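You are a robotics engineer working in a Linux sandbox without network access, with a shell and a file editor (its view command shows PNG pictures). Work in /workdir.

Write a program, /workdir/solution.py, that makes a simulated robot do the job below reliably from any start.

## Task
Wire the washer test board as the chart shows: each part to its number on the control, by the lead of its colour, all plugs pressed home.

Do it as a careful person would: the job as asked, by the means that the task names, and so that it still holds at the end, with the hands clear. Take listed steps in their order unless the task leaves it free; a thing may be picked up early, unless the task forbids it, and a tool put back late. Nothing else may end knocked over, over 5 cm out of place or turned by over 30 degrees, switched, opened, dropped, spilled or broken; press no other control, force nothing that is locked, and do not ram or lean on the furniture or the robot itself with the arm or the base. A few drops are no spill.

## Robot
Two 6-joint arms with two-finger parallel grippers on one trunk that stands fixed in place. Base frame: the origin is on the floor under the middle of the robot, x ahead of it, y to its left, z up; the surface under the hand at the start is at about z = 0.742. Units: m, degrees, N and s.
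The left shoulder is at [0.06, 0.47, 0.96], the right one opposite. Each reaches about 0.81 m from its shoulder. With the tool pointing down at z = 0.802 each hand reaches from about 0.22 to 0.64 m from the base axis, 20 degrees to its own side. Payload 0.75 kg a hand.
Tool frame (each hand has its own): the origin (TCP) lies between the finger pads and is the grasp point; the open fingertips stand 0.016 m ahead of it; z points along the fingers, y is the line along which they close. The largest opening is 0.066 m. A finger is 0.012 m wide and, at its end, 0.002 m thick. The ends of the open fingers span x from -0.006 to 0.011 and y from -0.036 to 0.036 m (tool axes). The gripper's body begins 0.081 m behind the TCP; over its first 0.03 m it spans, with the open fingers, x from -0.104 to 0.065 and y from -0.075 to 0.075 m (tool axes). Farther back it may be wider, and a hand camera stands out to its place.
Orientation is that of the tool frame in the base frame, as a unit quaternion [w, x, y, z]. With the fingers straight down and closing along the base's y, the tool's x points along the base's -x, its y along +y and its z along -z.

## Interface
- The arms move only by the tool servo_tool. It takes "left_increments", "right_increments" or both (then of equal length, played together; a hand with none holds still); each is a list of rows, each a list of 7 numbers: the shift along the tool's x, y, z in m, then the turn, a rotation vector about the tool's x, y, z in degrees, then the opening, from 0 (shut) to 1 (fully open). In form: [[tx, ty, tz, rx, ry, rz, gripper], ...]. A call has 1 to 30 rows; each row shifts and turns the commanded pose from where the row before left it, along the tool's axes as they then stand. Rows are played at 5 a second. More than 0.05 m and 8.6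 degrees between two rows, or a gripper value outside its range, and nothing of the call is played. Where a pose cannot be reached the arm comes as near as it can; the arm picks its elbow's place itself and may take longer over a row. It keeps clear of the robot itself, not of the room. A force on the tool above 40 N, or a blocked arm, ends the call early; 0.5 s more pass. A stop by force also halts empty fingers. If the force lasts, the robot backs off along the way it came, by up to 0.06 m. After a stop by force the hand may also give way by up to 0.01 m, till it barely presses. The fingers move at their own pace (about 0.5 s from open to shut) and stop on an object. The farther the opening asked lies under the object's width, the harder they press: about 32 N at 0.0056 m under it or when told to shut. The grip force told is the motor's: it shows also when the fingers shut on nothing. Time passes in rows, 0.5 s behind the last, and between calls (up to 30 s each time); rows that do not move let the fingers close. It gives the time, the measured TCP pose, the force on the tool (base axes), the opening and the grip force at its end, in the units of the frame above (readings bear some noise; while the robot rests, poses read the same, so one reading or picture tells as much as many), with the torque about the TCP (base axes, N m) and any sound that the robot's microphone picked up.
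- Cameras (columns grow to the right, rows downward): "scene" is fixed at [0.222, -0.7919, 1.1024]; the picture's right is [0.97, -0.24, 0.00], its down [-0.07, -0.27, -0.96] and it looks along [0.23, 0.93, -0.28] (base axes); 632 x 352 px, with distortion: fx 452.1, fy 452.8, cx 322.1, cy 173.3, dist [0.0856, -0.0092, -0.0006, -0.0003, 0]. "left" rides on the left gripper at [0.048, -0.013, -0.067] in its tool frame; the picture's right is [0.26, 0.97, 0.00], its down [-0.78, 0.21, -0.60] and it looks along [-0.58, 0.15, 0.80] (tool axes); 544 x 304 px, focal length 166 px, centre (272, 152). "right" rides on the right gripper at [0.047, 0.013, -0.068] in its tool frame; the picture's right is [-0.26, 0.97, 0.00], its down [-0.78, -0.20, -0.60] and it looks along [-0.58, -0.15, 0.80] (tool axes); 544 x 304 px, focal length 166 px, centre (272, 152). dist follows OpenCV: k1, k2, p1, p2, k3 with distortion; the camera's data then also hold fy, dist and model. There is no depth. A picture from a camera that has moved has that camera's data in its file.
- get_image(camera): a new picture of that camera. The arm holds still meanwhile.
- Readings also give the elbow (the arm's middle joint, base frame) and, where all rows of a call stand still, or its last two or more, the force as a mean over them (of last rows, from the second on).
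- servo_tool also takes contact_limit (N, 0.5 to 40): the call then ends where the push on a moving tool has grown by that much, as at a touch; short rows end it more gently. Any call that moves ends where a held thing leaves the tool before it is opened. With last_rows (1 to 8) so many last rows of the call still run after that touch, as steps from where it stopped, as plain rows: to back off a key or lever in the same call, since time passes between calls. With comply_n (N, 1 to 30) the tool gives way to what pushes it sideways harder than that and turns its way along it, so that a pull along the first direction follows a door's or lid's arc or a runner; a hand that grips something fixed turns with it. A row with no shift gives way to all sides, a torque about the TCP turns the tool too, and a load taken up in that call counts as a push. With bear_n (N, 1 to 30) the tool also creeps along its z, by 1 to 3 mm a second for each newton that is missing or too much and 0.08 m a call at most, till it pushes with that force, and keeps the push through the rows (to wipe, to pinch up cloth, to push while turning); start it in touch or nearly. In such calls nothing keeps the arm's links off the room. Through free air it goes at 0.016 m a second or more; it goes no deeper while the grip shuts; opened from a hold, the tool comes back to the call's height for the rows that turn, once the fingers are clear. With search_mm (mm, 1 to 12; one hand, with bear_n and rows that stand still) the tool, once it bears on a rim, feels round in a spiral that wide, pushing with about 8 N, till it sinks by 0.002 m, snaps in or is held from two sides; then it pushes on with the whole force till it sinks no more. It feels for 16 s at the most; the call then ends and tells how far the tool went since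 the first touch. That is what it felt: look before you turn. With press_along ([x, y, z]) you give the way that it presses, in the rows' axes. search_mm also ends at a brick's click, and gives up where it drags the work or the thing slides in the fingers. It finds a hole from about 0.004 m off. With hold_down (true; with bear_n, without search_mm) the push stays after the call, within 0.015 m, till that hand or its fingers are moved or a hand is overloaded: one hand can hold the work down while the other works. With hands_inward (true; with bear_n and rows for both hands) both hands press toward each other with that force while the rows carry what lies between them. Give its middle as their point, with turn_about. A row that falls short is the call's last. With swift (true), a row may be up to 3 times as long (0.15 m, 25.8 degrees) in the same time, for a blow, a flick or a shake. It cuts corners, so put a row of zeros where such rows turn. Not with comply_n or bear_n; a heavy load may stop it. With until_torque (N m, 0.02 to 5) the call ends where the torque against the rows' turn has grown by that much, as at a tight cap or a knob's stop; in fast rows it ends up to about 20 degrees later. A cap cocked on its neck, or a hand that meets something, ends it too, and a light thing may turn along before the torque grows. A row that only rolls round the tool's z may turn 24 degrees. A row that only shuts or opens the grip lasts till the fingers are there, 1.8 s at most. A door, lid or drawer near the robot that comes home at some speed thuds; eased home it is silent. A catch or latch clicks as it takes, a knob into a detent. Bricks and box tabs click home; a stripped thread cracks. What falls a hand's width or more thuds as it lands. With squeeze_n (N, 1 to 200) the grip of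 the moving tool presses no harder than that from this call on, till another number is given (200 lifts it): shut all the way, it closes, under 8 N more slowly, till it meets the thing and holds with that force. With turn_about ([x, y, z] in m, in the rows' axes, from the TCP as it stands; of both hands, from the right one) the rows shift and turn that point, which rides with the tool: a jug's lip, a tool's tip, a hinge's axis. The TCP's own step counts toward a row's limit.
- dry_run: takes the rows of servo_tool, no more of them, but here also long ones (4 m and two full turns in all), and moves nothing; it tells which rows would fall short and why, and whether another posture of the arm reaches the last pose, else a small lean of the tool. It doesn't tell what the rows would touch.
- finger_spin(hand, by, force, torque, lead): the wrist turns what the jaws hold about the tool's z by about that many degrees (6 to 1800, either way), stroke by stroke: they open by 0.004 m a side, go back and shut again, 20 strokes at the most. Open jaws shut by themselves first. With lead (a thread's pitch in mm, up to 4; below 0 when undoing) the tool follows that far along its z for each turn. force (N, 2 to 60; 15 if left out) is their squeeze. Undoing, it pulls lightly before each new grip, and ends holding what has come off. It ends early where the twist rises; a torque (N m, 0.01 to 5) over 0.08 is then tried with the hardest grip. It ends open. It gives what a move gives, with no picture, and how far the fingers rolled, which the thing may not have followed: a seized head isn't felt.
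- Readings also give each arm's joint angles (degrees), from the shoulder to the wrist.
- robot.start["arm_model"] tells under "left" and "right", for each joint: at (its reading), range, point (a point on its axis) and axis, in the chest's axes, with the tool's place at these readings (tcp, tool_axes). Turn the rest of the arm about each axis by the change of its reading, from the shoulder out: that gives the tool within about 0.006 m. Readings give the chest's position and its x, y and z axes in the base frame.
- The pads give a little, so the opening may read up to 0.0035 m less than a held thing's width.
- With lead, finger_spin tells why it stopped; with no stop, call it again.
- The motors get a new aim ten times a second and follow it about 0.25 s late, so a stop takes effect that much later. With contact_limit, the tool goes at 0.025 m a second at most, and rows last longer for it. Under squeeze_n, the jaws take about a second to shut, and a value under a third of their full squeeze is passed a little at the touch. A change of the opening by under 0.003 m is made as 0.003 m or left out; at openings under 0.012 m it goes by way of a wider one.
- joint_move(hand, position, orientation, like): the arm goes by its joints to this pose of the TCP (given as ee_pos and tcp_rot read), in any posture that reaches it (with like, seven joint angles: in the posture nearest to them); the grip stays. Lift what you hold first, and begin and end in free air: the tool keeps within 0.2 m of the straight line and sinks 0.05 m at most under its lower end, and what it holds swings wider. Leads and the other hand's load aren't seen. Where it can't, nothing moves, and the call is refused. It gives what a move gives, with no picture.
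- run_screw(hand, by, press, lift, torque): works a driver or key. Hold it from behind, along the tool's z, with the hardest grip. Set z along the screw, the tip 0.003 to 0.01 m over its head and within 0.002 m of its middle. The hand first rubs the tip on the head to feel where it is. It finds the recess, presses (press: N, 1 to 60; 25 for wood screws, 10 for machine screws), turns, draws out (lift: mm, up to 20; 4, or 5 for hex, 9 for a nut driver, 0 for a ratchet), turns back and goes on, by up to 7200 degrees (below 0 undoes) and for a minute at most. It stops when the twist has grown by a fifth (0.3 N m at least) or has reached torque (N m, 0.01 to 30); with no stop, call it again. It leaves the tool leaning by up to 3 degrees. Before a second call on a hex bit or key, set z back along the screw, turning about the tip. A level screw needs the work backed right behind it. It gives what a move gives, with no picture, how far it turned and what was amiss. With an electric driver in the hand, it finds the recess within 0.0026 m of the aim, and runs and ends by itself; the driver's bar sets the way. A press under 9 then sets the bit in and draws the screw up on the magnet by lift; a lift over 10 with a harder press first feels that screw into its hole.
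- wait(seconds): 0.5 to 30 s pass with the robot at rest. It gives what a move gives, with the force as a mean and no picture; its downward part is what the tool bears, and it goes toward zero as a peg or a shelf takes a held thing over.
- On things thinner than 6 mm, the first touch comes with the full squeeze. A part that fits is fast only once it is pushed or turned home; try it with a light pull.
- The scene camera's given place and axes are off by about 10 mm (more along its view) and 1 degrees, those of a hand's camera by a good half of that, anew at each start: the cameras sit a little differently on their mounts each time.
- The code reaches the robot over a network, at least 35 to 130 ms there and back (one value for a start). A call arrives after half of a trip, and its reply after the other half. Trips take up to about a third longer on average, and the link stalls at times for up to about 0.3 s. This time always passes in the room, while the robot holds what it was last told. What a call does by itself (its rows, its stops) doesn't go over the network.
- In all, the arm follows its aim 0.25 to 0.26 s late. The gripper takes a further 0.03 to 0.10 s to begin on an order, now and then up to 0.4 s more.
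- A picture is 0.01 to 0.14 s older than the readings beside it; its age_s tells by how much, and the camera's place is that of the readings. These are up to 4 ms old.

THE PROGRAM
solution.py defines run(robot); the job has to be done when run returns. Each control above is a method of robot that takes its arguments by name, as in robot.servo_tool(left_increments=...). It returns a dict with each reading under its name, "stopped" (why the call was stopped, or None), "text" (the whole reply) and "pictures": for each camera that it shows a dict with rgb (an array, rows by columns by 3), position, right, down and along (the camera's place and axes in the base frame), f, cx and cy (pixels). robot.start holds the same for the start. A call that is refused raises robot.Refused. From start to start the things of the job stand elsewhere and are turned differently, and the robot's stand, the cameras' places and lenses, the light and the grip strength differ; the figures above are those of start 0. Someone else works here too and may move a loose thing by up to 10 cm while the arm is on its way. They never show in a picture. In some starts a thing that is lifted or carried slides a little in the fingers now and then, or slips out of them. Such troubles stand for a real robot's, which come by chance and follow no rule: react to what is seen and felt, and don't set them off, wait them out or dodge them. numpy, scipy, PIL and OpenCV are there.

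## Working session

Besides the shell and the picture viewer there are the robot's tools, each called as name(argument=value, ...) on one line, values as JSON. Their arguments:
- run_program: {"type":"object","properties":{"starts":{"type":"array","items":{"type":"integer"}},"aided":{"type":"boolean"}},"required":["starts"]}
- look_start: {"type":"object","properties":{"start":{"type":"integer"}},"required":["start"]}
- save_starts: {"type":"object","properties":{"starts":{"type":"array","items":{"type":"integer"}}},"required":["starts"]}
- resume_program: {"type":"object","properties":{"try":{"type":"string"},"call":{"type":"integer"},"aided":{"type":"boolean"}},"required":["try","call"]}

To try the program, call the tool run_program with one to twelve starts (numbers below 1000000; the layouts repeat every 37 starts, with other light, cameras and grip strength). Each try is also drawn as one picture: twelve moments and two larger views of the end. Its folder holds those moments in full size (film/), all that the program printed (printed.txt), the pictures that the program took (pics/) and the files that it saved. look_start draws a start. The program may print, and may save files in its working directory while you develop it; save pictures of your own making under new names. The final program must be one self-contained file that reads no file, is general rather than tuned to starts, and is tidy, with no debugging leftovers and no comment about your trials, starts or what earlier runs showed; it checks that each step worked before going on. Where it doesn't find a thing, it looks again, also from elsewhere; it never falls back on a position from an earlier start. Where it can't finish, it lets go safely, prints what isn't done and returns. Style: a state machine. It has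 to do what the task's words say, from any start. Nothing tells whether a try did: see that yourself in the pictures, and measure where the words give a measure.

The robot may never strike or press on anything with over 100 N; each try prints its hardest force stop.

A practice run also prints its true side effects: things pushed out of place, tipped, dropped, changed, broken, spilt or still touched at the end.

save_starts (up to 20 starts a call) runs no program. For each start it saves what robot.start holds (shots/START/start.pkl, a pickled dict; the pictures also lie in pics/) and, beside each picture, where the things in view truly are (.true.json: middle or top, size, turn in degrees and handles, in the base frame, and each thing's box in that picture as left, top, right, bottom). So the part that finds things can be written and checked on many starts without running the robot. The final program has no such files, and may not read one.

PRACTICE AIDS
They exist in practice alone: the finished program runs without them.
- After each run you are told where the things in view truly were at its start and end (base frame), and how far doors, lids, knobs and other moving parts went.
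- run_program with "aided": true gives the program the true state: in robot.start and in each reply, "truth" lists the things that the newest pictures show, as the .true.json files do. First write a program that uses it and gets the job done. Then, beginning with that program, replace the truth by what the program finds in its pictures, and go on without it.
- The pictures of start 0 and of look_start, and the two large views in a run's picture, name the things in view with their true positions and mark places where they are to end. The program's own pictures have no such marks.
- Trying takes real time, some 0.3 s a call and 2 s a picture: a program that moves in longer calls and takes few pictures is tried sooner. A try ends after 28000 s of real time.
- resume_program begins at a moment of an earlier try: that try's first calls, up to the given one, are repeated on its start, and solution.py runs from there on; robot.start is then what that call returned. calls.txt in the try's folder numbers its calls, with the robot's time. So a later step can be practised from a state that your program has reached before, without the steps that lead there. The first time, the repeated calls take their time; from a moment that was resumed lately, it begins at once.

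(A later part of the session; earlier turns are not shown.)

```bash
cd /workdir && cat src/10_geometry.py src/15_kinematics.py src/60_plugs.py src/45_rig.py; cat dev/ed.py; cat dev/build.py
```

```text
import contextlib
import itertools

import cv2
import numpy as np
from scipy.optimize import least_squares
from scipy.spatial.transform import Rotation

MM = 0.001
DEG = np.pi / 180
X, Y, Z = np.eye(3)
HANDS = ("left", "right")
OTHER = {"left": "right", "right": "left"}


# ---------------------------------------------------------------- geometry

def twist(values):
    """The 4 x 4 pose(s) of a shift (m) and a rotation vector (rad)."""
    values = np.asarray(values, float)
    flat = values.reshape(-1, 6)
    poses = np.tile(np.eye(4), (len(flat), 1, 1))
    poses[:, :3, :3] = Rotation.from_rotvec(flat[:, 3:]).as_matrix()
    poses[:, :3, 3] = flat[:, :3]
    return poses.reshape(values.shape[:-1] + (4, 4))


def untwist(poses):
    flat = poses.reshape(-1, 4, 4)
    turns = Rotation.from_matrix(flat[:, :3, :3]).as_rotvec()
    return np.c_[flat[:, :3, 3], turns].reshape(poses.shape[:-2] + (6,))


def shift(vectors):
    poses = np.tile(np.eye(4), np.shape(vectors)[:-1] + (1, 1))
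    poses[..., :3, 3] = vectors
    return poses


def turn(axis, degrees):
    """The pose(s) turned about a unit axis."""
    angle = np.asarray(degrees, float)[..., None, None] * DEG
    cross = np.zeros((4, 4))
    cross[[2, 0, 1], [1, 2, 0]] = axis
    cross -= cross.T
    return np.eye(4) + np.sin(angle) * cross + (1 - np.cos(angle)) * (cross @ cross)


def inverse(poses):
    return np.linalg.inv(poses)


def carry(poses, points):
    """Points (n x 3) taken through one pose or through each of several."""
    return points @ np.swapaxes(poses[..., :3, :3], -1, -2) + poses[..., None, :3, 3]


def place(pose):
    return pose[..., :3, 3]


def put(pose, position):
    """The same orientation at another position."""
    return shift(position - place(pose)) @ pose


def norm(vectors):
    return np.linalg.norm(vectors, axis=-1)


def unit(vectors):
    return vectors / np.maximum(norm(vectors), 1e-12)[..., None]


def heading(vectors):
    return np.arctan2(vectors[..., 1], vectors[..., 0]) / DEG


def wrap(degrees, period=360):
    return (degrees + period / 2) % period - period / 2


def apart(first, second):
    """Distance (m) and angle (degrees) between two poses."""
    step = untwist(inverse(first) @ second)
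    return norm(step[..., :3]), norm(step[..., 3:]) / DEG


def lattice(*axes):
    return np.stack(np.meshgrid(*axes, indexing="ij"), -1).reshape(-1, len(axes)).astype(float)


def ramp(values, low, high):
    return np.clip((values - low) / (high - low), 0, 1)


# ---------------------------------------------------------------- arm kinematics

SIDE = {"left": 1, "right": -1}
SHOULDER = {"left": np.array([0.06, 0.47, 0.96]), "right": np.array([0.06, -0.47, 0.96])}
UPPER_ARM, FOREARM, HAND_LENGTH, ELBOW_CRANK = 0.30585, 0.3, 0.19973, 11.227
JOINT_LIMITS = np.array([[-60, -70, 16, -165, 12, -167], [120, 67.5, 160, 165, 120, 167]])
UNREACHABLE = 100


def tool_pose(position, yaw=0.0, tilt=0.0):
    """Fingers down, then raised by tilt toward the heading yaw, the camera below them."""
    return shift(position) @ turn(Z, yaw) @ turn(Y, 180 - tilt)


def links(hand, joints):
    """The frames of the six joints and of the tool, for rows of joint angles."""
    angles, sign = np.moveaxis(np.asarray(joints, float), -1, 0), -SIDE[hand]
    base = shift(SHOULDER[hand]) @ turn(Z, sign * angles[0])
    shoulder = base @ turn(Y, angles[1] + ELBOW_CRANK)
    elbow = shoulder @ shift(UPPER_ARM * Z) @ turn(Y, angles[2] - ELBOW_CRANK)
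    forearm = elbow @ shift(FOREARM * Z) @ turn(Z, sign * angles[3])
    wrist = forearm @ turn(Y, angles[4])
    flange = wrist @ turn(Z, sign * angles[5])
    return base, shoulder, elbow, forearm, wrist, flange, flange @ shift(HAND_LENGTH * Z)


def forward(hand, joints):
    return links(hand, joints)[-1]


def jacobian(hand, joints):
    """How the TCP shifts for a degree of each joint."""
    places = place(forward(hand, joints[..., None, :] + np.vstack([np.zeros(6), np.eye(6) * 0.01])))
    return np.swapaxes(places[..., 1:, :] - places[..., :1, :], -1, -2) / 0.01


def solve(hand, poses):
    """The joint angles for these tool poses; the elbow of a pose out of reach lies beyond its limit."""
    wrist = place(poses) - poses[..., :3, 2] * HAND_LENGTH - SHOULDER[hand]
    span, sign = np.clip(norm(wrist), 0.05, UPPER_ARM + FOREARM - 1e-6), -SIDE[hand]
    bend = np.arccos((span ** 2 - UPPER_ARM ** 2 - FOREARM ** 2) / (2 * UPPER_ARM * FOREARM)) / DEG
    lift = np.arccos((span ** 2 + UPPER_ARM ** 2 - FOREARM ** 2) / (2 * span * UPPER_ARM))
    lean = (np.arccos(unit(wrist)[..., 2]) - lift) / DEG
    rest = turn(Y, -lean - bend) @ turn(Z, -heading(wrist)) @ poses
    return np.stack([sign * heading(wrist), lean - ELBOW_CRANK, bend + ELBOW_CRANK - (norm(wrist) - span) / MM,
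                     sign * heading(rest[..., :2, 2]), np.arccos(np.clip(rest[..., 2, 2], -1, 1)) / DEG,
                     sign * heading(rest[..., 2, :2] * [-1, 1])], -1)


def strain(joints):
    """A cost that grows toward the joints' limits and is prohibitive beyond them."""
    margins = np.minimum(joints - JOINT_LIMITS[0], JOINT_LIMITS[1] - joints) / [8, 4, 12, 12, 10, 8]
    return np.where(margins > 0, 4 * np.exp(-np.abs(margins)), UNREACHABLE - 10 * margins).sum(-1)


def straight(hand, start, end):
    """Joint waypoints that keep the TCP on a straight line while the wrist turns evenly."""
    route = np.linspace(start, end, 17)
    line = np.linspace(*place(forward(hand, route[[0, -1]])), 17)
    inner = route[1:-1]
    for _ in range(8):
        misses = line[1:-1] - place(forward(hand, inner))
        steps = np.linalg.pinv(jacobian(hand, inner)[..., :3], 0.05) @ misses[..., None]
        inner[:, :3] = np.clip(inner[:, :3] + np.clip(steps[..., 0], -12, 12), *JOINT_LIMITS[:, :3])
    return route[1:]


# ---------------------------------------------------------------- seeing the plugs

# Plug frame (mm): origin in the middle of the body, z toward the metal tip, y along the wide side.
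BODY = np.array([6, 9, 12])
TIP = np.array([3, 6, 21])
# The middle of the fingers' pads in the tool frame.
PAD = np.array([3.5, 0, 11]) * MM
# For each colour: its direction in the chroma plane, and where it begins to count and counts in full.
HUES = {"red": (-5, 0.2, 0.65), "green": (-143, 0.12, 0.55), "blue": (133, 0.2, 0.55), "yellow": (-82, 0.3, 0.8)}


def plug_outline(with_tip):
    outline = Outline()
    outline.box(*((-half, half) for half in BODY - 0.3), 1.5)
    if with_tip:
        outline.box((-TIP[0], TIP[0]), (-TIP[1], TIP[1]), (BODY[2], TIP[2]), 1.2)
    return outline


def plug_probes():
    """Pairs of points on and around a plug: sideways (in its half widths, plus mm), along it, toward the eye."""
    body, beside = ([(*aside, z, 0) for z in (-7, 0, 7)] for aside in ((0.5, 0), (1, 2.5)))
    tip, around = [(0.2, 0, 17.5, 2)], [(0.6, 3.5, 19, 0), (0, 3, 26.5, 0), (1, 0, -18, 0)]
    cable, verge = ([(0, step, z, 0) for z in (-19, -24, -29, -34)] for step in (0, 5.5))
    return np.array(body + beside + tip + around + cable + verge)[:, None] * [[1, 1, 1, 1], [-1, -1, 1, 1]]


PLUG, PLUG_BODY = plug_outline(True), plug_outline(False)
PROBES = plug_probes().reshape(-1, 4)


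def likeness(view, colour):
    """For each pixel: how much it looks like this colour's lead, and a tint that speaks against that."""
    if colour not in view.maps:
        if colour in HUES:
            angle, low, high = HUES[colour]
            along, across = np.moveaxis(view.chroma @ turn(Z, angle)[:2, :2], -1, 0)
            layers = ramp(along - 1.2 * np.abs(across), low, high), np.zeros_like(along)
        else:
            layers = 5.5 - view.light, ramp(norm(view.chroma), 0.2, 0.5)
        view.maps = {colour: np.dstack(layers).astype(np.float32)}
    return view.maps[colour]


def plug_contrast(views, colour, poses):
    """How well a plug at each pose stands out in the views, up to 1: by its tip, sides, ends and cable."""
    total, weight = np.zeros((5, len(poses))), 0.5
    for view in views:
        in_camera = inverse(view.pose) @ poses
        eyes = place(inverse(in_camera))
        toward = unit(eyes * [1, 1, 0])[:, None]
        aside = np.cross(Z, toward)
        widths = (np.abs(aside) @ BODY * PROBES[:, 0] + PROBES[:, 1])[..., None]
        pixels = view.project(carry(in_camera, (widths * aside + PROBES[:, 2:3] * Z + PROBES[:, 3:] * toward) * MM))
        values, tint = sample(likeness(view, colour), pixels).T.reshape(2, -1, 2, len(poses))
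        body, beside, (tip,), (by_tip, ahead, behind), cable, verge = np.split(values, [3, 6, 7, 10, 14])
        sides, rear = (np.maximum(step, -0.4 * step).mean(0) for step in (body - beside, body[0] - behind))
        cues = [body.min((0, 1)) - tip.max(0), *(sides + by_tip - tip), rear + (ahead - tip).mean(0),
                np.minimum(cable - verge, 0.6).mean((0, 1)) + np.maximum((cable - verge).min(1), 0).mean(0)]
        cues = np.tanh(2.5 * (cues - body.std((0, 1)))) - tint[[0, 1, 2, 6]].mean((0, 1))
        weights = ramp(sample(view.clear, pixels[:, :14]).mean(1), 0.6, 1)
        weights *= np.minimum(1, 0.22 * norm(eyes[:, :2]) / norm(eyes) ** 2) ** 2
        total, weight = total + weights * cues, weight + weights
    return (total / weight).mean(0) - (total / weight).std(0) / 2


def fit_plug(views, pose, spread, reaches=(5, 3)):
    """Lay the plug's edges on the views, each of which may be a little off; gives the pose and the fit."""
    def in_camera(view, values):
        first = 6 + 2 * views.index(view)
        drift = np.c_[values[:, first:first + 2], np.zeros(len(values))]
        return shift(drift) @ inverse(view.pose) @ pose @ twist(values[:, :6])

    fit = fit_edges(views, PLUG, in_camera, np.diag([*spread] + [0.6 * MM] * 2 * len(views)), reaches)
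    return pose @ twist(fit.values[:6]), fit


def fit_held(views, tool, held):
    """The pose in the tool's frame of a plug between the pads, where it can slide and pivot; and the fit."""
    closing = np.abs(held[1, :3])
    spread = np.r_[(2 - 1.7 * closing ** 2) * MM, (0.5 + 4 * closing + 4 * closing[:2].min() * Z) * DEG]
    found = []
    for changes in (lattice((0, 4, -4), [0], [0]), lattice([0], (0, 5, -5), np.arange(-60, 61, 12)),
                    lattice([0], (0, 8, -8), wrap(np.arange(72, 290, 12)))):
        for across, along, angle in changes:
            start = shift(PAD + across * MM * X) @ turn(Y, angle) @ shift(-PAD) @ held @ shift(along * MM * Z)
            pose, fit = fit_plug(views, tool @ start, spread, (9, 4, 3))
            found.append((fit.share - (abs(across) + abs(along)) / 300 - abs(angle) / 1500, pose, fit))
        _, pose, fit = max(found, key=lambda entry: entry[0])
        if fit.share > (0.57 if len(found) < 4 else 0.47):
            break
    return inverse(tool) @ pose, fit


def seat_gap(view, board, socket):
    """How far a plug stands above its home in this socket; None if the view does not show one there."""
    pivot = inverse(view.pose) @ board @ shift(np.array([*socket, -4]) * MM)
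    spread = np.diag([0.4 * MM, 0.4 * MM, 3 * MM] + [2 * DEG] * 3)
    fit = fit_edges([view], PLUG_BODY, lambda _, values: pivot @ twist(values) @ shift(17.5 * MM * Z), spread, (7, 4, 3))
    note("seat", socket, fit.values[2] / MM + 1.5, fit.share)  #D
    return fit.values[2] + 1.5 * MM if fit.share > 0.42 else None


def views_of(views, position, most=5):
    """The nearest views that show a place."""
    shown = [view for view in views if sample(view.clear, view.pixels(position[None]))[0] > 0.99]
    return sorted(shown, key=lambda view: norm(place(view.pose) - position))[:most]


def locate_plug(views, colour, guess):
    """The pose of a loose plug near a guess, and how sure that is."""
    spread = np.array([2 * MM] * 3 + [8 * DEG] * 2 + [0])
    found, _ = climb(lambda values: plug_contrast(views, colour, guess @ twist(values)), np.zeros((2, 6)), spread)
    poses, fits = zip(*(fit_plug(views, rough @ turn(Z, roll), [2 * MM] * 3 + [7 * DEG] * 2 + [14 * DEG], (6, 4, 3))
                        for rough in (guess, guess @ twist(found[0])) for roll in (0, 45, 90, 135)))
    sureness = 0.7 * np.array([fit.share for fit in fits]) + 0.3 * plug_contrast(views, colour, np.array(poses))
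    return poses[sureness.argmax()], sureness.max()


def plug_guesses(views, colour, board, likely):
    """Poses of what may be loose plugs, the best first, from blobs in the views laid onto level planes."""
    xs, ys = np.arange(-170, 330, 4), np.arange(-480, 480, 4)
    blobs = []
    for level in (7, 18, 30, 52):
        points = carry(board, lattice(xs, ys, [TABLE_Z + level]) * MM).reshape(len(xs), len(ys), 3)
        total, weight = 0, 1e-6
        for view in views:
            pixels, sight = view.pixels(points), place(view.pose) - points
            weights = sample(view.clear, pixels) * (0.2 * sight[..., 2] / (sight ** 2).sum(-1)) ** 2
            total, weight = total + weights[..., None] * sample(likeness(view, colour), pixels), weight + weights
        spot, ground = (cv2.GaussianBlur(total, (0, 0), size) / cv2.GaussianBlur(weight, (0, 0), size)[..., None]
                        for size in (0.8, 4))
        strength = np.tanh(5 * (spot - ground)[..., 0]) * (1 - spot[..., 1]) * ramp(weight, 0.05, 0.8)
        blobs.append(np.c_[points[strength > 0.1], strength[strength > 0.1]])
    blobs = np.vstack(blobs)
    if not len(blobs):
        return []

    def score(poses):
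        return plug_contrast(views, colour, poses) * likely(place(poses))

    places = blobs[np.argsort(-blobs[:, 3] * likely(blobs[:, :3]))[:1200], :3]
    starts = shift(places)[:, None] @ turn(Z, np.arange(0, 360, 10)) @ turn(Y, (-92, -125) * 18)
    scores = np.array([plug_contrast(views, colour, poses) for poses in starts.swapaxes(0, 1)]) * likely(places)
    starts = spaced(starts.reshape(-1, 4, 4)[np.argsort(-scores.T.ravel())[:500]], 12 * MM)[:24]
    found, scores = climb(lambda values: score(twist(values)), untwist(starts),
                          np.array([2.5 * MM] * 3 + [14 * DEG] * 3), brood=40)
    return spaced(twist(found), 14 * MM)[:min(5, (scores > 0.25).sum())]


def spaced(poses, distance):
    """The plug poses without those whose ends both lie this near to an earlier one's."""
    ends, kept = carry(poses, np.outer([1, -1], BODY * Z * MM)), [0]
    for index in range(1, len(poses)):
        if norm(ends[kept] - ends[index]).max(1).min() > distance:
            kept.append(index)
    return poses[kept]


# ---------------------------------------------------------------- calibration

class Rig:
    """The arms' true geometry and the board's place, as all pictures of the board so far tell them."""

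    # For each arm: offsets of the joints' readings, of its foot and of its tool.
    SPREAD = np.array([[1.5, 0.7, 0.7, 3, 2, 2.5], [3 * MM] * 3 + [DEG] * 3, [MM] * 3 + [0.5 * DEG] * 3])

    def __init__(self):
        self.errors = {hand: np.zeros((3, 6)) for hand in HANDS}
        self.sightings = {hand: [] for hand in HANDS}
        self.mount = {}
        self.board = None

    def foot(self, hand):
        return shift(SHOULDER[hand]) @ twist(self.errors[hand][1]) @ shift(-SHOULDER[hand])

    def tool(self, hand, joints):
        """The tool's true pose at these readings."""
        return self.foot(hand) @ forward(hand, joints + self.errors[hand][0]) @ twist(self.errors[hand][2])

    def joints(self, hand, poses):
        """The readings at which the tool truly has these poses."""
        plain = inverse(self.foot(hand)) @ poses @ inverse(twist(self.errors[hand][2]))
        return solve(hand, plain) - self.errors[hand][0]

    def learn(self, view, rough=None, doubt=1.0):
        """Calibrate by a view if it shows the board well; tells whether it did."""
        seen, fit = fit_board(view, inverse(view.pose) @ self.board if rough is None else rough, doubt)
        if fit.share < 0.5 or fit.met < 40:
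            return False
        covariance = 4 * inverse(fit.information + np.eye(6)) + np.diag([0.4 * MM] * 3 + [0.1 * DEG] * 3) ** 2
        self.sightings[view.hand].append((view.joints, seen, np.linalg.cholesky(inverse(covariance)).T))
        if self.board is None:
            self.board = view.pose @ seen
        self.adjust()
        return True

    def adjust(self):
        data = {hand: [np.array(part) for part in zip(*rows)] for hand, rows in self.sightings.items() if rows}

        def misses(values):
            self.board = shift(values[:3] * MM) @ turn(Z, values[3])
            self.errors = dict(zip(HANDS, values[4:].reshape(2, 3, 6) * self.SPREAD))
            parts = [values[4:]]
            for hand, (joints, seen, whitening) in data.items():
                gaps = untwist(inverse(self.board) @ self.tool(hand, joints) @ self.mount[hand] @ seen)
                parts.append((whitening @ gaps[..., None]).ravel())
            return np.concatenate(parts)

        errors = np.array([self.errors[hand] for hand in HANDS]) / self.SPREAD
        start = np.r_[place(self.board) / MM, heading(self.board[:, 0]), errors.ravel()]
        misses(least_squares(misses, start, loss="soft_l1", f_scale=2, ftol=1e-4, max_nfev=30).x)
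def sub(p,*pairs):
    p='/workdir/src/'+p;s=open(p).read()
    for a,b in pairs:
        assert s.count(a)==1,(p,a,s.count(a))
        s=s.replace(a,b)
    open(p,'w').write(s)
def between(p,a,b,new):
    p='/workdir/src/'+p;s=open(p).read();i=s.index(a);j=s.index(b,i+1) if b else len(s)
    open(p,'w').write(s[:i]+new+s[j:])
"""build solution.py from src/*.py; --debug (log), --main file, --set 'code', --resume run_dir index (state at or before log index)"""
import sys,glob,pickle
a=sys.argv[1:]
src=''.join(open(f).read() for f in sorted(glob.glob('/workdir/src/*.py')))
if '--main' in a: src+='\n\n'+open(a[a.index('--main')+1]).read()
if '--set' in a: src+='\n\n'+a[a.index('--set')+1]+'\n'
if '--resume' in a:
    i=a.index('--resume');R=[]
    for run,idx in zip(a[i+1::2],a[i+2::2]):
        L,N=pickle.load(open(run+'/log.pkl','rb'))
        st=[n for n in N if n[0]=='state' and n[2]<=int(idx)][-1];o=[o for _,_,o in L[:st[2]+1] if 'left_ee_pos' in o][-1]
        R.append((list(o['left_ee_pos'])+list(o['right_ee_pos']),st[1],st[3]));print('resume state',run,st[1],'log index',st[2])
    src+='\nRESUME=%r\n'%(R,)
if '--debug' in a: src+='\n\n'+open('/workdir/dev/debug.py').read()
else: src=''.join(l for l in src.splitlines(True) if not l.rstrip().endswith('#D'))
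open('/workdir/solution.py','w').write(src)
compile(src,'solution.py','exec')
print(len(src.splitlines()),'lines')
```

```bash
cd /workdir && sed -n 274,296p src/80_job.py && cat dev/debug.py && cat dev/stats.py dev/final.py dev/tr.py && cat src/30_camera.py | head -100; ls runs | tail -30
```

```text
    def survey(self):
        """Calibrate the cameras and the arms on the board, and note where the leads lie."""
        arms, rig, views = self.arms, self.rig, []
        arms.opening = {hand: FULL_GAP for hand in HANDS}
        arms.move({hand: self.rest_pose(hand) for hand in HANDS})
        for hand, side in SIDE.items():
            self.first_sight(hand)
            for x, y, z, yaw, tilt, roll in ((30, 100, 160, 30, -5, 0), (0, 60, 130, -15, 25, 0),
                                             (70, 80, 170, -70, 0, 0), (-20, 120, 250, -80, 70, 100),
                                             (60, 200, 250, -110, 60, 140), (130, 230, 150, -80, 5, 0),
                                             (30, 260, 140, -95, 0, 0), (-50, 230, 150, -60, 0, 0)):
                wish = tool_pose(np.array([x, y * side, z]) * MM, yaw * side, tilt) @ turn(Z, -roll * side)
                views.append(self.look_from(hand, rig.board @ wish))
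                rig.learn(views[-1], doubt=4)
            note("survey", hand, len(rig.sightings[hand]))  #D
            self.rest(hand)
        for view in views:
            view.pose = rig.tool(view.hand, view.joints) @ rig.mount[view.hand]
        for colour in SOCKETS:
            self.loose[colour] = [place(plug) for plug in self.loose_plugs(views, colour)[0]]
        return self.choose

    def choose(self):
import pickle as _pk, time as _tm, zlib as _zl
_run=run
NOTES=[]
TRACE=[]
def note(*a):
    f=lambda x:('%.3g'%x if isinstance(x,float) else '['+' '.join('%.1f'%v if abs(v)<20 else '%.0f'%v for v in x)+']' if isinstance(x,np.ndarray) else str(x))
    t=[o['time'] for _,_,o in SPY.log if 'time' in o][-1]
    TRACE.append('%d t%.0f '%(len(SPY.log)-1,t)+' '.join(map(f,a)))
def mmdeg(T): return untwist(T)/([MM]*3+[DEG]*3)
def shot(tag,views,pose):
    for v in views: NOTES.append(('shot',tag,v.index,inverse(v.pose)@pose,v.pose))
def snap(job,name):
    NOTES.append(('state',name,len(SPY.log)-1,_pk.dumps(dict(rig=vars(job.rig),arms={k:v for k,v in vars(job.arms).items() if k in('aim','slack','opening')},job={k:v for k,v in vars(job).items() if k not in('rig','arms','plan','views','bearings')}))))
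class _Spy:
    def __init__(s,r): s.r=r;s.start=r.start;s.Refused=r.Refused;s.log=[('start',{},r.start)]
    def __getattr__(s,n):
        f=getattr(s.r,n)
        def g(**k):
            try: o=f(**k)
            except s.Refused as e:
                s.log.append((n,dict(k),{'refused':str(e)}));raise
            s.log.append((n,dict(k),o));return o
        return g
def run(robot):
    np.set_printoptions(suppress=True,linewidth=220,precision=3)
    spy=_Spy(robot);t=_tm.time();c=_tm.process_time()
    globals()['SPY']=spy
    try: _run(spy)
    finally:
        L=[]
        for n,k,o in spy.log:
            o=dict(o)
            if o.get('pictures'): o['pictures']={c_:dict(p,rgb=cv2.imencode('.png',np.asarray(p['rgb']))[1]) for c_,p in o['pictures'].items()}
            L.append((n,k,o))
        open('trace.txt','w').write('\n'.join(TRACE)+'\n')
        _pk.dump((L,NOTES),open('log.pkl','wb'))
        print('real %.0f s, cpu %.0f s, pics %d'%(_tm.time()-t,_tm.process_time()-c,sum(n=='get_image' for n,_,_ in L)))
def resume(job,robot):
    if 'RESUME' not in globals(): return None
    _,name,blob=min(RESUME,key=lambda r:norm(np.r_[robot.start['left_ee_pos'],robot.start['right_ee_pos']]-r[0]));d=_pk.loads(blob)
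    vars(job.rig).update(d['rig']);vars(job.arms).update(d['arms']);seated=d['job'].pop('seated');vars(job).update(d['job']);job.seated.update(seated);job.views=[]
    return getattr(job,name)
"""stats.py runglob: per-socket summary"""
import sys,glob,re
for d in sorted(sum((glob.glob('/workdir/runs/'+g) for g in sys.argv[1:]),[])):
    try: T=open(d+'/trace.txt').read().splitlines()
    except: continue
    o=''
    for l in T:
        w=l.split()
        if len(w)<3: continue
        k=w[2]
        if k=='=====': o+=' |'+w[0]+w[3][:3]+('P' if '(0,' in l else 'C')+':'
        elif k=='seen': o+='s' if '|' in o else ''
        elif k=='pick': o+='p'
        elif k=='shut': g=float(w[4]);o+='W' if 14<g<18.4 else 'A' if 18.4<g<22.5 and abs(float(w[-1]))>15 and abs(float(w[-1]))<50 else 'N' if 8<g<=14 else '(%.0f)'%g
        elif k=='meet': o+='m'
        elif k=='hover': o+='h'
        elif k=='pressed': o+=('S' if 'search' in l else '' if float(w[3])<10 else '.')+('!' if 'True' in l else '')
        elif k=='crossed': o+='x'
        elif k=='seat': o+='<%.1f%s>'%(float(w[-2]),'' if float(w[-1])>.42 else '?')
        elif k=='inspected': o+=' I%s '%w[3]
        elif k=='MISHAP': o+='#'
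        elif k=='no': o+='X'
    print(d[14:],re.sub('s{4,}',lambda m:'s%d'%len(m[0]),o))
"""final.py runs: last true place of each plug relative to its nearest socket (needs aided run)"""
exec(open('/workdir/dev/load.py').read())
for d in sorted(sum((glob.glob('/workdir/runs/'+g) for g in sys.argv[1:]),[])):
    L,N=pickle.load(open(d+'/log.pkl','rb'));B=inverse(pickle.loads([n for n in N if n[0]=='state'][-1][3])['rig']['board'])
    last={};z0=min(t['centre'][2] for t in L[0][2]['truth'] if 'plug' in t['name'])
    for n,k,o in L:
        for t in o.get('truth') or []:
            if 'plug' in t['name']:
                p=(B@np.r_[t['centre'],1])[:3]/MM
                for s in SOCKETS[t['name'].split()[0]]:
                    if norm(p[:2]-s)<8 and p[2]<20: last[t['name'][:3]+'PC'[s[0]>0]]=(round((t['centre'][2]-z0)/MM),t.get('tilt'));tt=t
    print(d[14:],*[f'{k}{v[0]}/{v[1]:.0f}' for k,v in last.items()])
print(tt)
"""tr.py run a b : trace lines with true plug places (board frame) of the colour in work"""
import sys,pickle,numpy as np
run,a,b='/workdir/runs/'+sys.argv[1],int(sys.argv[2]),int(sys.argv[3])
L,N=pickle.load(open(run+'/log.pkl','rb'));B=np.linalg.inv(pickle.loads([n for n in N if n[0]=='state'][-1][3])['rig']['board'])
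for l in open(run+'/trace.txt'):
    w=l.split();i=int(w[0])
    if w[2] in('=====','seen'): c=w[3]
    if a<=i<=b and w[2] not in('board','survey'):
        t=''
        if w[2]=='seen':
            P={tuple(t['centre']):t for j in (i,i-2) for t in L[j][2].get('truth') or [] if t['name']==c+' plug'}
            t=' TRUE '+' '.join('%s t%d'%((B@np.r_[k,1]*1000)[:3].round().astype(int),t.get('tilt',0)) for k,t in P.items())
        print(l.strip()[:150].replace('; the commanded pose','')+t)


# ---------------------------------------------------------------- hand cameras

# Convex pieces of one finger: tool x, distance from the gripping face, tool z (mm).
FINGER_PIECES = [
    [(8.5, 0, 16.8), (-0.5, -0.5, 15.5), (8.5, 2, 16), (-25, 6, -50), (-24, 7, -56), (20, 4.5, -38),
     (20, 25.5, -38), (-25, 25.5, -50), (19.5, 7, -57)],
    [(x, y, z) for x, z in ((19.5, -37), (24.2, -41.9), (26.4, -44.6), (27.5, -47.1), (27.6, -50.3),
                            (26.3, -53.2), (24.2, -55.6), (19.5, -57.5)) for y in (5.5, 26)],
    [(x, y, z) for x in (19.5, -19) for y in (7, 26) for z in (-56, -74)],
]


def finger_outline(gap, length):
    """The ends of both fingers, and their outer edges over the given share of their length."""
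    outline = Outline()
    for side in (1, -1):
        for start, end, share, dark in (((8.5, 1.7, 16), (17.9, 21.1, -30), length, -X),
                                        ((-0.5, -0.3, 15.2), (-22, 5.7, -42), length, side * Y),
                                        ((-0.5, -0.3, 15.5), (8.5, 0, 16.8), 1, -Z)):
            start, end = ((np.array(point) + Y * gap / MM / 2) * [1, side, 1] for point in (start, end))
            outline.line(start, start + (end - start) * share, 1.5, dark)
    return outline


def picture_pose(picture):
    pose = shift(picture["position"])
    axes = np.array([picture["right"], picture["down"], picture["along"]]).T
    pose[:3, :3] = Rotation.from_matrix(axes).as_matrix()
    return pose


class View:
    """One picture of a hand camera, with the state of its arm."""

    def __init__(self, picture, hand, joints, gap):
        self.hand, self.joints, self.gap = hand, joints, gap
        self.focal = picture["f"]
        self.centre = np.array([picture["cx"], picture["cy"]]) - 0.5
        self.rgb = cv2.GaussianBlur(np.asarray(picture["rgb"], np.float32), (0, 0), 0.6)
        self.clear = np.pad(np.ones(np.array(self.rgb.shape[:2]) - 6, np.float32), 3)
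        self.pose = self.told_pose = picture_pose(picture)
        logs = np.log(self.rgb + 8)
        self.light = logs.mean(-1)
        self.chroma = logs[..., ::2] - logs[..., 1:2]
        self.chroma -= self.grey_point()
        self.maps = {}

    def grey_point(self):
        """The colour cast: the commonest nearly neutral chroma."""
        chroma = self.chroma[::4, ::4][self.light[::4, ::4] > 4]
        grey = np.zeros(2, np.float32)
        for width in (0.15, 0.12, 0.1, 0.08, 0.08):
            weights = np.exp(-0.5 * (norm(chroma - grey) / width) ** 2)
            grey = weights @ chroma / (weights.sum() + 1)
        return grey

    def project(self, points):
        """Pixels of points in the camera's frame; those behind it land far outside."""
        depth = points[..., 2:]
        return np.where(depth > 0, points[..., :2], 1) / np.maximum(depth, 1e-4) * self.focal + self.centre

    def pixels(self, points):
        return self.project(carry(inverse(self.pose), points))

    def rays(self, pixels):
        flat = (pixels - self.centre) / self.focal
        return unit(np.c_[flat, np.ones(len(flat))]) @ self.pose[:3, :3].T

    def mask_fingers(self, mount):
        covered = np.zeros(self.clear.shape, np.uint8)
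        for piece in FINGER_PIECES:
            for side in (1, -1):
                points = carry(inverse(mount), (np.array(piece) * MM + Y * self.gap / 2) * [1, side, 1])
                points[:, 2] = np.maximum(points[:, 2], MM)
                cv2.fillConvexPoly(covered, cv2.convexHull(self.project(points).round().astype(np.int32)), 1)
        self.clear *= 1 - cv2.dilate(covered, np.ones((5, 5), np.uint8))


def fit_mount(views, mount):
    """The camera's true pose in the tool frame, from the open fingers' edges; and the fit's share."""
    spread = np.diag([5 * MM] * 3 + [0.5 * DEG] * 3)

    def in_camera(_, values):
        return inverse(mount @ twist(values))

    tips, whole = (finger_outline(views[0].gap, length) for length in (0.5, 1))
    starts = lattice(*[(-8, 0, 8)] * 3, [0], [0], [0]) * MM
    rough = (fit_edges(views, tips, in_camera, spread, (20, 8), start).values for start in starts)
    fit = max((fit_edges(views, whole, in_camera, spread, (6, 3), start) for start in rough), key=lambda fit: fit.share)
    return mount @ twist(fit.values), fit.share
029_start73
030_start47
031_start54
032_start59
033_start101
033_start107
033_start109
033_start75
033_start80
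033_start91
033_start94
033_start96
034_start80
035_start80
036_start80
037_start80
038_start59
039_start80
040_start80
041_start112
041_start115
041_start117
041_start128
041_start132
041_start133
041_start138
041_start146
042_start115
043_start128
044_start133
```

```bash
cd /workdir && cp -r src dev/src_044 && head -12 runs/044_start133/trace.txt | cut -c1-160; python3 dev/tr.py 041_start128 395 470 | grep -v held | head -30; python3 dev/tr.py 041_start117 440 480 | head -20; python3 dev/stats.py '041_*'
```

```text
1 t262 held right 0.693 75.1 [7.3 16.7] 46.6 moved 30.7 [-0.5 0.6] 0.792
3 t264 hover [-0.1 -0.6 -4.5 -0.2 -0.2 0.2] [43 58 52 -9.5 26 15.7]
4 t265 pressed 2 False [3.0 4.4 0.4 -0.0 -0.2 -0.3] [-8.9 -7.1 6.8]
6 t267 pressed 9 False [2.0 4.6 0.4 -0.1 0.1 -0.1] [1.3 1.9 12.5]
7 t270 pressed 9 False [1.6 4.7 0.5 0.1 0.0 -0.1] [-0.9 0.0 13.9]
10 t290 STOP stopped in row 1 (right hand): the force on the tool changed by as much as was asked; the commanded pose now lies on the row's line, as far along a
10 t290 pressed 9 search False [-1.5 5.8 1.9 -2.0 -2.4 -1.1] [-1.3 -1.6 2.2]
11 t290 held right 0.672 74.9 [7.0 14.8] 49.8 moved 29.3 [-0.3 -2.0] 3.18
13 t292 held right 0.729 80.9 [6.7 15.0] 50.6 moved 28.8 [-0.3 0.2] 0.824
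15 t294 held right 0.741 82.2 [6.8 15.0] 51.6 moved 28 [0.0 0.0] 0.988
18 t298 hover [-0.1 0.3 -4.0 -0.1 0.1 0.0] [44 57 57 -25 19.1 33]
19 t299 pressed 2 False [-1.1 1.8 -3.2 -0.3 -0.4 -0.2] [-5.3 -3.7 6.7]
396 t721 ===== red (0, 72) left
402 t728 seen red [-16.0 -220 -37 66] [-42 -212 -37 69] [-13.9 -219 -35 38] [-37 -212 -34 33] [-12.3 -222 -41 44] TRUE [ -47 -211  -39] t82 [ -20 -221  -40] t86
404 t734 pick right 0.704 3.05 [-15.6 -220 -38] [56 2.8 -11.8] [-0.0 -90 0.0]
406 t735 pick right 0.726 1.99 [-15.9 -221 -38] [57 0.7 -5.8] [0.0 -90 -0.0]
408 t738 blocked [1.9 -0.6 9.7]
408 t738 spread
411 t749 ===== red (0, 72) left
417 t756 seen red [-17.0 -222 -38 65] [-41 -213 -37 68] [-15.3 -223 -38 35] [-34 -208 -38 38] [-37 -214 -33 34] TRUE [ -46 -213  -39] t83 [ -22 -222  -40] t86
419 t761 pick right 0.697 2.21 [-16.7 -223 -38] [57 -0.6 -7.6] [3.9 -90 3.9]
421 t763 pick right 0.706 1.96 [-16.5 -223 -39] [57 -0.1 -6.0] [3.9 -90 3.9]
423 t765 blocked [0.6 1.2 11.0]
423 t765 spread
426 t776 ===== red (0, 72) left
432 t783 seen red [-17.6 -223 -38 61] [-18.0 -222 -38 49] [-38 -215 -39 70] [-15.4 -220 -39 34] [-32 -211 -36 37] TRUE [ -43 -215  -40] t84 [ -23 -223  -40] t87
434 t787 pick right 0.753 2.84 [-16.9 -223 -39] [-56 -2.9 -10.9] [-127 0.0 -127]
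436 t789 pick right 0.741 2.18 [-16.8 -223 -39] [57 2.1 -7.5] [0.0 -90 0.0]
438 t791 blocked [1.5 0.6 10.4]
438 t791 spread
441 t802 ===== red (134.7, 104) left
447 t809 seen red [-17.7 -223 -38 56] [-18.0 -223 -38 49] [-37 -215 -38 70] [-15.1 -221 -39 28] [-15.2 -223 -37 24] TRUE [ -43 -216  -40] t84 [ -23 -223  -40] t87
449 t813 pick right 0.735 3.13 [-17.5 -223 -38] [56 7.1 -9.6] [3.9 -90 3.9]
451 t816 pick right 0.75 1.97 [-17.1 -224 -39] [57 2.3 -6.0] [0.0 -90 0.0]
453 t818 blocked [2.1 1.0 10.1]
453 t818 spread
456 t829 ===== red (134.7, 104) left
462 t836 seen red [-17.1 -224 -39 56] [-17.8 -223 -38 40] [-38 -216 -38 69] [-14.3 -223 -38 23] [-16.9 -224 -34 22] TRUE [ -43 -216  -40] t84 [ -23 -223  -40] t87
464 t840 pick right 0.733 3.12 [-17.0 -224 -39] [-56 -2.3 -11.8] [127 -0.0 127]
466 t842 pick right 0.731 1.98 [-17.1 -224 -39] [-57 -1.4 -5.4] [127 -0.0 127]
468 t845 blocked [2.5 0.4 9.8]
468 t845 spread
440 t812 pressed 13 True [-0.7 -0.7 8.6 1.5 4.1 0.9] [-4.2 5.1 18.8]
441 t815 pressed 18 True [-1.1 -1.0 9.0 1.3 4.0 0.8] [-8.9 8.0 30]
444 t818 seat (0, 72) 0.626 0.728
446 t827 ===== red (134.7, 104) left
452 t835 seen red [128 202 -34 74] [130 200 -35 40] [128 201 -34 45] [127 202 -33 46] [130 201 -36 39] TRUE [128 197 -32] t80 [-2 67 13] t1
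458 t842 seen red [128 203 -32 77] [128 202 -34 48] [129 202 -35 37] [127 204 -30 75] [127 200 -34 30] TRUE [128 197 -32] t80 [-2 67 13] t1
458 t842 ===== red (134.7, 104) left
464 t849 seen red [128 203 -32 73] [127 202 -29 32] [129 202 -35 37] [132 194 -40 36] [127 200 -34 27] TRUE [128 197 -32] t80 [-2 67 13] t1
464 t849 ===== red (134.7, 104) left
470 t856 seen red [128 203 -33 69] [131 200 -38 28] [128 203 -33 39] [127 204 -30 67] [-11.7 49 11.6 36] TRUE [128 197 -32] t80 [-2 67 13] t1
470 t856 ===== yellow (0, 144) left
476 t862 seen yellow [156 273 -41 74] [204 271 -41 72] [155 274 -39 75] [156 273 -41 38] [204 272 -39 37] TRUE [156 266 -39] t90 [204 264 -39] t90
478 t870 pick left 0.771 1.03 [155 273 -39] [-57 1.7 0.5] [-105 -9.2 -136]
480 t872 pick left 0.776 0.823 [156 273 -39] [-57 8.6 -0.4] [-116 -5.1 -132]
041_start112  |47greP:sppWmWWh.!.!<-0.1> |103greC:sppWmW(21)Wh..!.!<-0.2> |167bluC:sppWmAh....<0.5> |216bluP:sppNmWhS!.!<0.7> |262blaP:sppWmWh...!.!<0.1> |314blaC:ssppWmWh..!.!<0.1> |368redP:sppWmWh.!.!<0.7> |418redC:sppNmNWh..!.!<0.1> |481yelP:sppWmWWh.!.!<1.1> |537yelC:sppNmNWh..!.!<-0.2><0.8><1.6><1.8><0.3><0.4><0.3><1.3><0.1><-0.9><0.2> I10 
041_start115  |47greP:sppWm(21)WWh..!.!<0.1> |111greC:spp |126greC:sppWmWWhShShShSmNWh.....<3.9>W..!.!<-0.0> |280bluC:sppWmWhShSh.....<2.6>W..!.!<0.0> |375bluP:sppNmWh.!.!<0.3> |421blaP:sppWmWh.!.!<0.2> |468blaC:ssppNmNmWWh.!.!<0.3> |544redP:spp |560redP:sppWmWh.!.!<0.3> |607redC:ssppNmNWhS.....<1.4>W.!.!<1.1> |691yelP:sppWmWWh.!.!<0.6> |748yelC:sppNmWWh..!.!<0.1><1.0><0.4><1.2><-0.4><0.4><1.6><1.1><0.4><-0.4><-0.7> I10 
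041_start117  |47greP:sppWm(20)WWh.!.!<0.2> |108greC:sppNmWWh...!.!<-0.3> |164bluC:sppWmWh.!.!<-0.1> |212bluP:sppWmWWh.!.!<-0.1> |264blaP:sppW# |287blaP:sppWmWh.!.!<0.2> |334blaC:ssppNmNWh.!.!<-0.3> |391redP:sppWmWhS.!.!<0.6> |446redC:ss |458redC:s |464redC:s |470yelP:sppWmWWh.!.!<0.6> |525yelC:sppNmNWh.....<1.2>W.....<5.0>W.....<3.0>W.....<3.2>WmNWh.!.!<0.3> |662redC:sppNmNWh..!.!<-0.4><0.9><1.7><0.1><-0.2><1.4><-0.2><0.4><0.2><-1.4><-1.6> I10 
041_start128  |47greP:sppWmWWh.!.!<0.7> |100greC:sppWmWWh...!.!<-0.3> |160bluC:sppWmWhSh.!.!<0.0> |222bluP:sppNmNWh.!.!<0.8> |274blaP:sppWmWhS.!.!<0.9> |327blaC:sssppNmNWh.!.!<-0.1> |396redP:spp |411redP:spp |426redP:spp |441redC:spp |456redC:spp |471redC:spp# |488yelP:sppWmNWh.!.!<0.4> |542yelC:sppWm(21)WhShShShSmWWhShSmWWhShShSmW#X |820yelC:sppWm#mWhS..!.!<0.1> |883redP:sppWmWh.!.!<0.5> |935redC:sppWmWWhShShSmWWh....<3.8>W...<3.8>W.....<1.9>W.!.!<0.6><0.6><0.5><0.6><1.2><1.1><1.6><-1.1><0.3><0.2><0.1> I10 
041_start132  |47greP:sppWmWWh.!.!<0.4> |102greC:ssppWmNWh.!.!<-0.7> |163bluC:sppWm(21)Wh..!.!<-0.1> |224bluP:sppWmNWh.!.!<-0.0> |276blaP:sppWmWh.!.!<-0.0> |323blaC:s9 |378blaC:s10p |443blaC:s9ppNmWWh..!.!<0.9> |549redP:sppWmWh..!.!<0.3> |597redC:sppNmNWh.!.!<-0.0> |652yelP:sppWmWWh.!.!<0.3> |707yelC:sppNmNWh..!.!<0.1><1.1><1.4><0.1><0.0><0.7><-0.3><0.6><-0.4><-0.8><-0.1> I10 
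041_start133  |47greP:sppWmWWh.!.!<0.2> |104greC:sppNmNAhSm(21)WAhSmWAh.....<5.2>A...<4.8>W<1.2?>(0) |279greC:s7 |345greC:s6 |404bluP:sppWmWWh.!.!<0.5> |459bluC:s5ppNmNWh..!.!<-0.2> |568blaP:sppWmWh..!.!<0.2> |617blaC:ssppNmWh...!.!<-0.6> |671redP:sppWmWh.!.!<0.2> |720redC:sppWmWWh..!.!<-0.6> |781yelP:sppWmWWh.!.!<0.6> |834yelC:sppWmNWh.!.!<-0.1> |886greC:sss# |921greC:s6 |980greC:s5<1.5><1.9><2.3><3.1><1.9><-1.0><2.6><2.0><0.8><2.2><1.2><-0.5><0.5><0.7> I9 
041_start138  |47greP:sppWmWWhS.!.!<0.5> |108greC:s8p |174greC:sppWmNWh.!.!<-0.3> |225bluC:s4ppWmWhShSh.!.!<0.3> |322bluP:spp |337bluP:sppNmNWh.!.!<0.9> |394blaP:sppWmWhS.....<2.1>W.!.!<0.7> |468blaC:sssppNmNWh.....<2.4>W.!.!<0.1> |552redP:sppWm(21)Wh.!.!<0.4> |606redC:ssppNmNWhS....!.!<1.5>W.....<0.9> |686yelP:s5ppWmWWh..!.!<0.2> |801yelC:s5ppNmWhShShSm(26)W#m#m# |1023yelC:s6# |1085yelC:s8p |1152yelC:s7pp# |1219yelC:s6p |1280yelC:s7p<0.6><1.4><0.2><1.2><0.6><0.2><-0.8><-0.6><0.2> I9 
041_start146  |47greP:sppWmWWh.!.!<0.1> |101greC:sppWmWWh.!.!<-0.7> |151bluC:spp |167bluC:sppWmWh.!.!<-0.5> |214bluP:sssppNmNWh..!.!<0.4> |294blaP:sppNmWh.!.!<-0.1> |344blaC:sppWmAhS.!.!<0.1> |395redP:sppWmWhSh.!.!<0.1> |459redC:sppNmWWh.!.!<0.0> |513yelP:sppWmWWh.!.!<1.0> |571yelC:sppNmWWh.!.!<0.1><0.6><1.2><-0.3><0.3><0.2><1.0><0.5><0.2><-1.0><-1.1> I10 
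```

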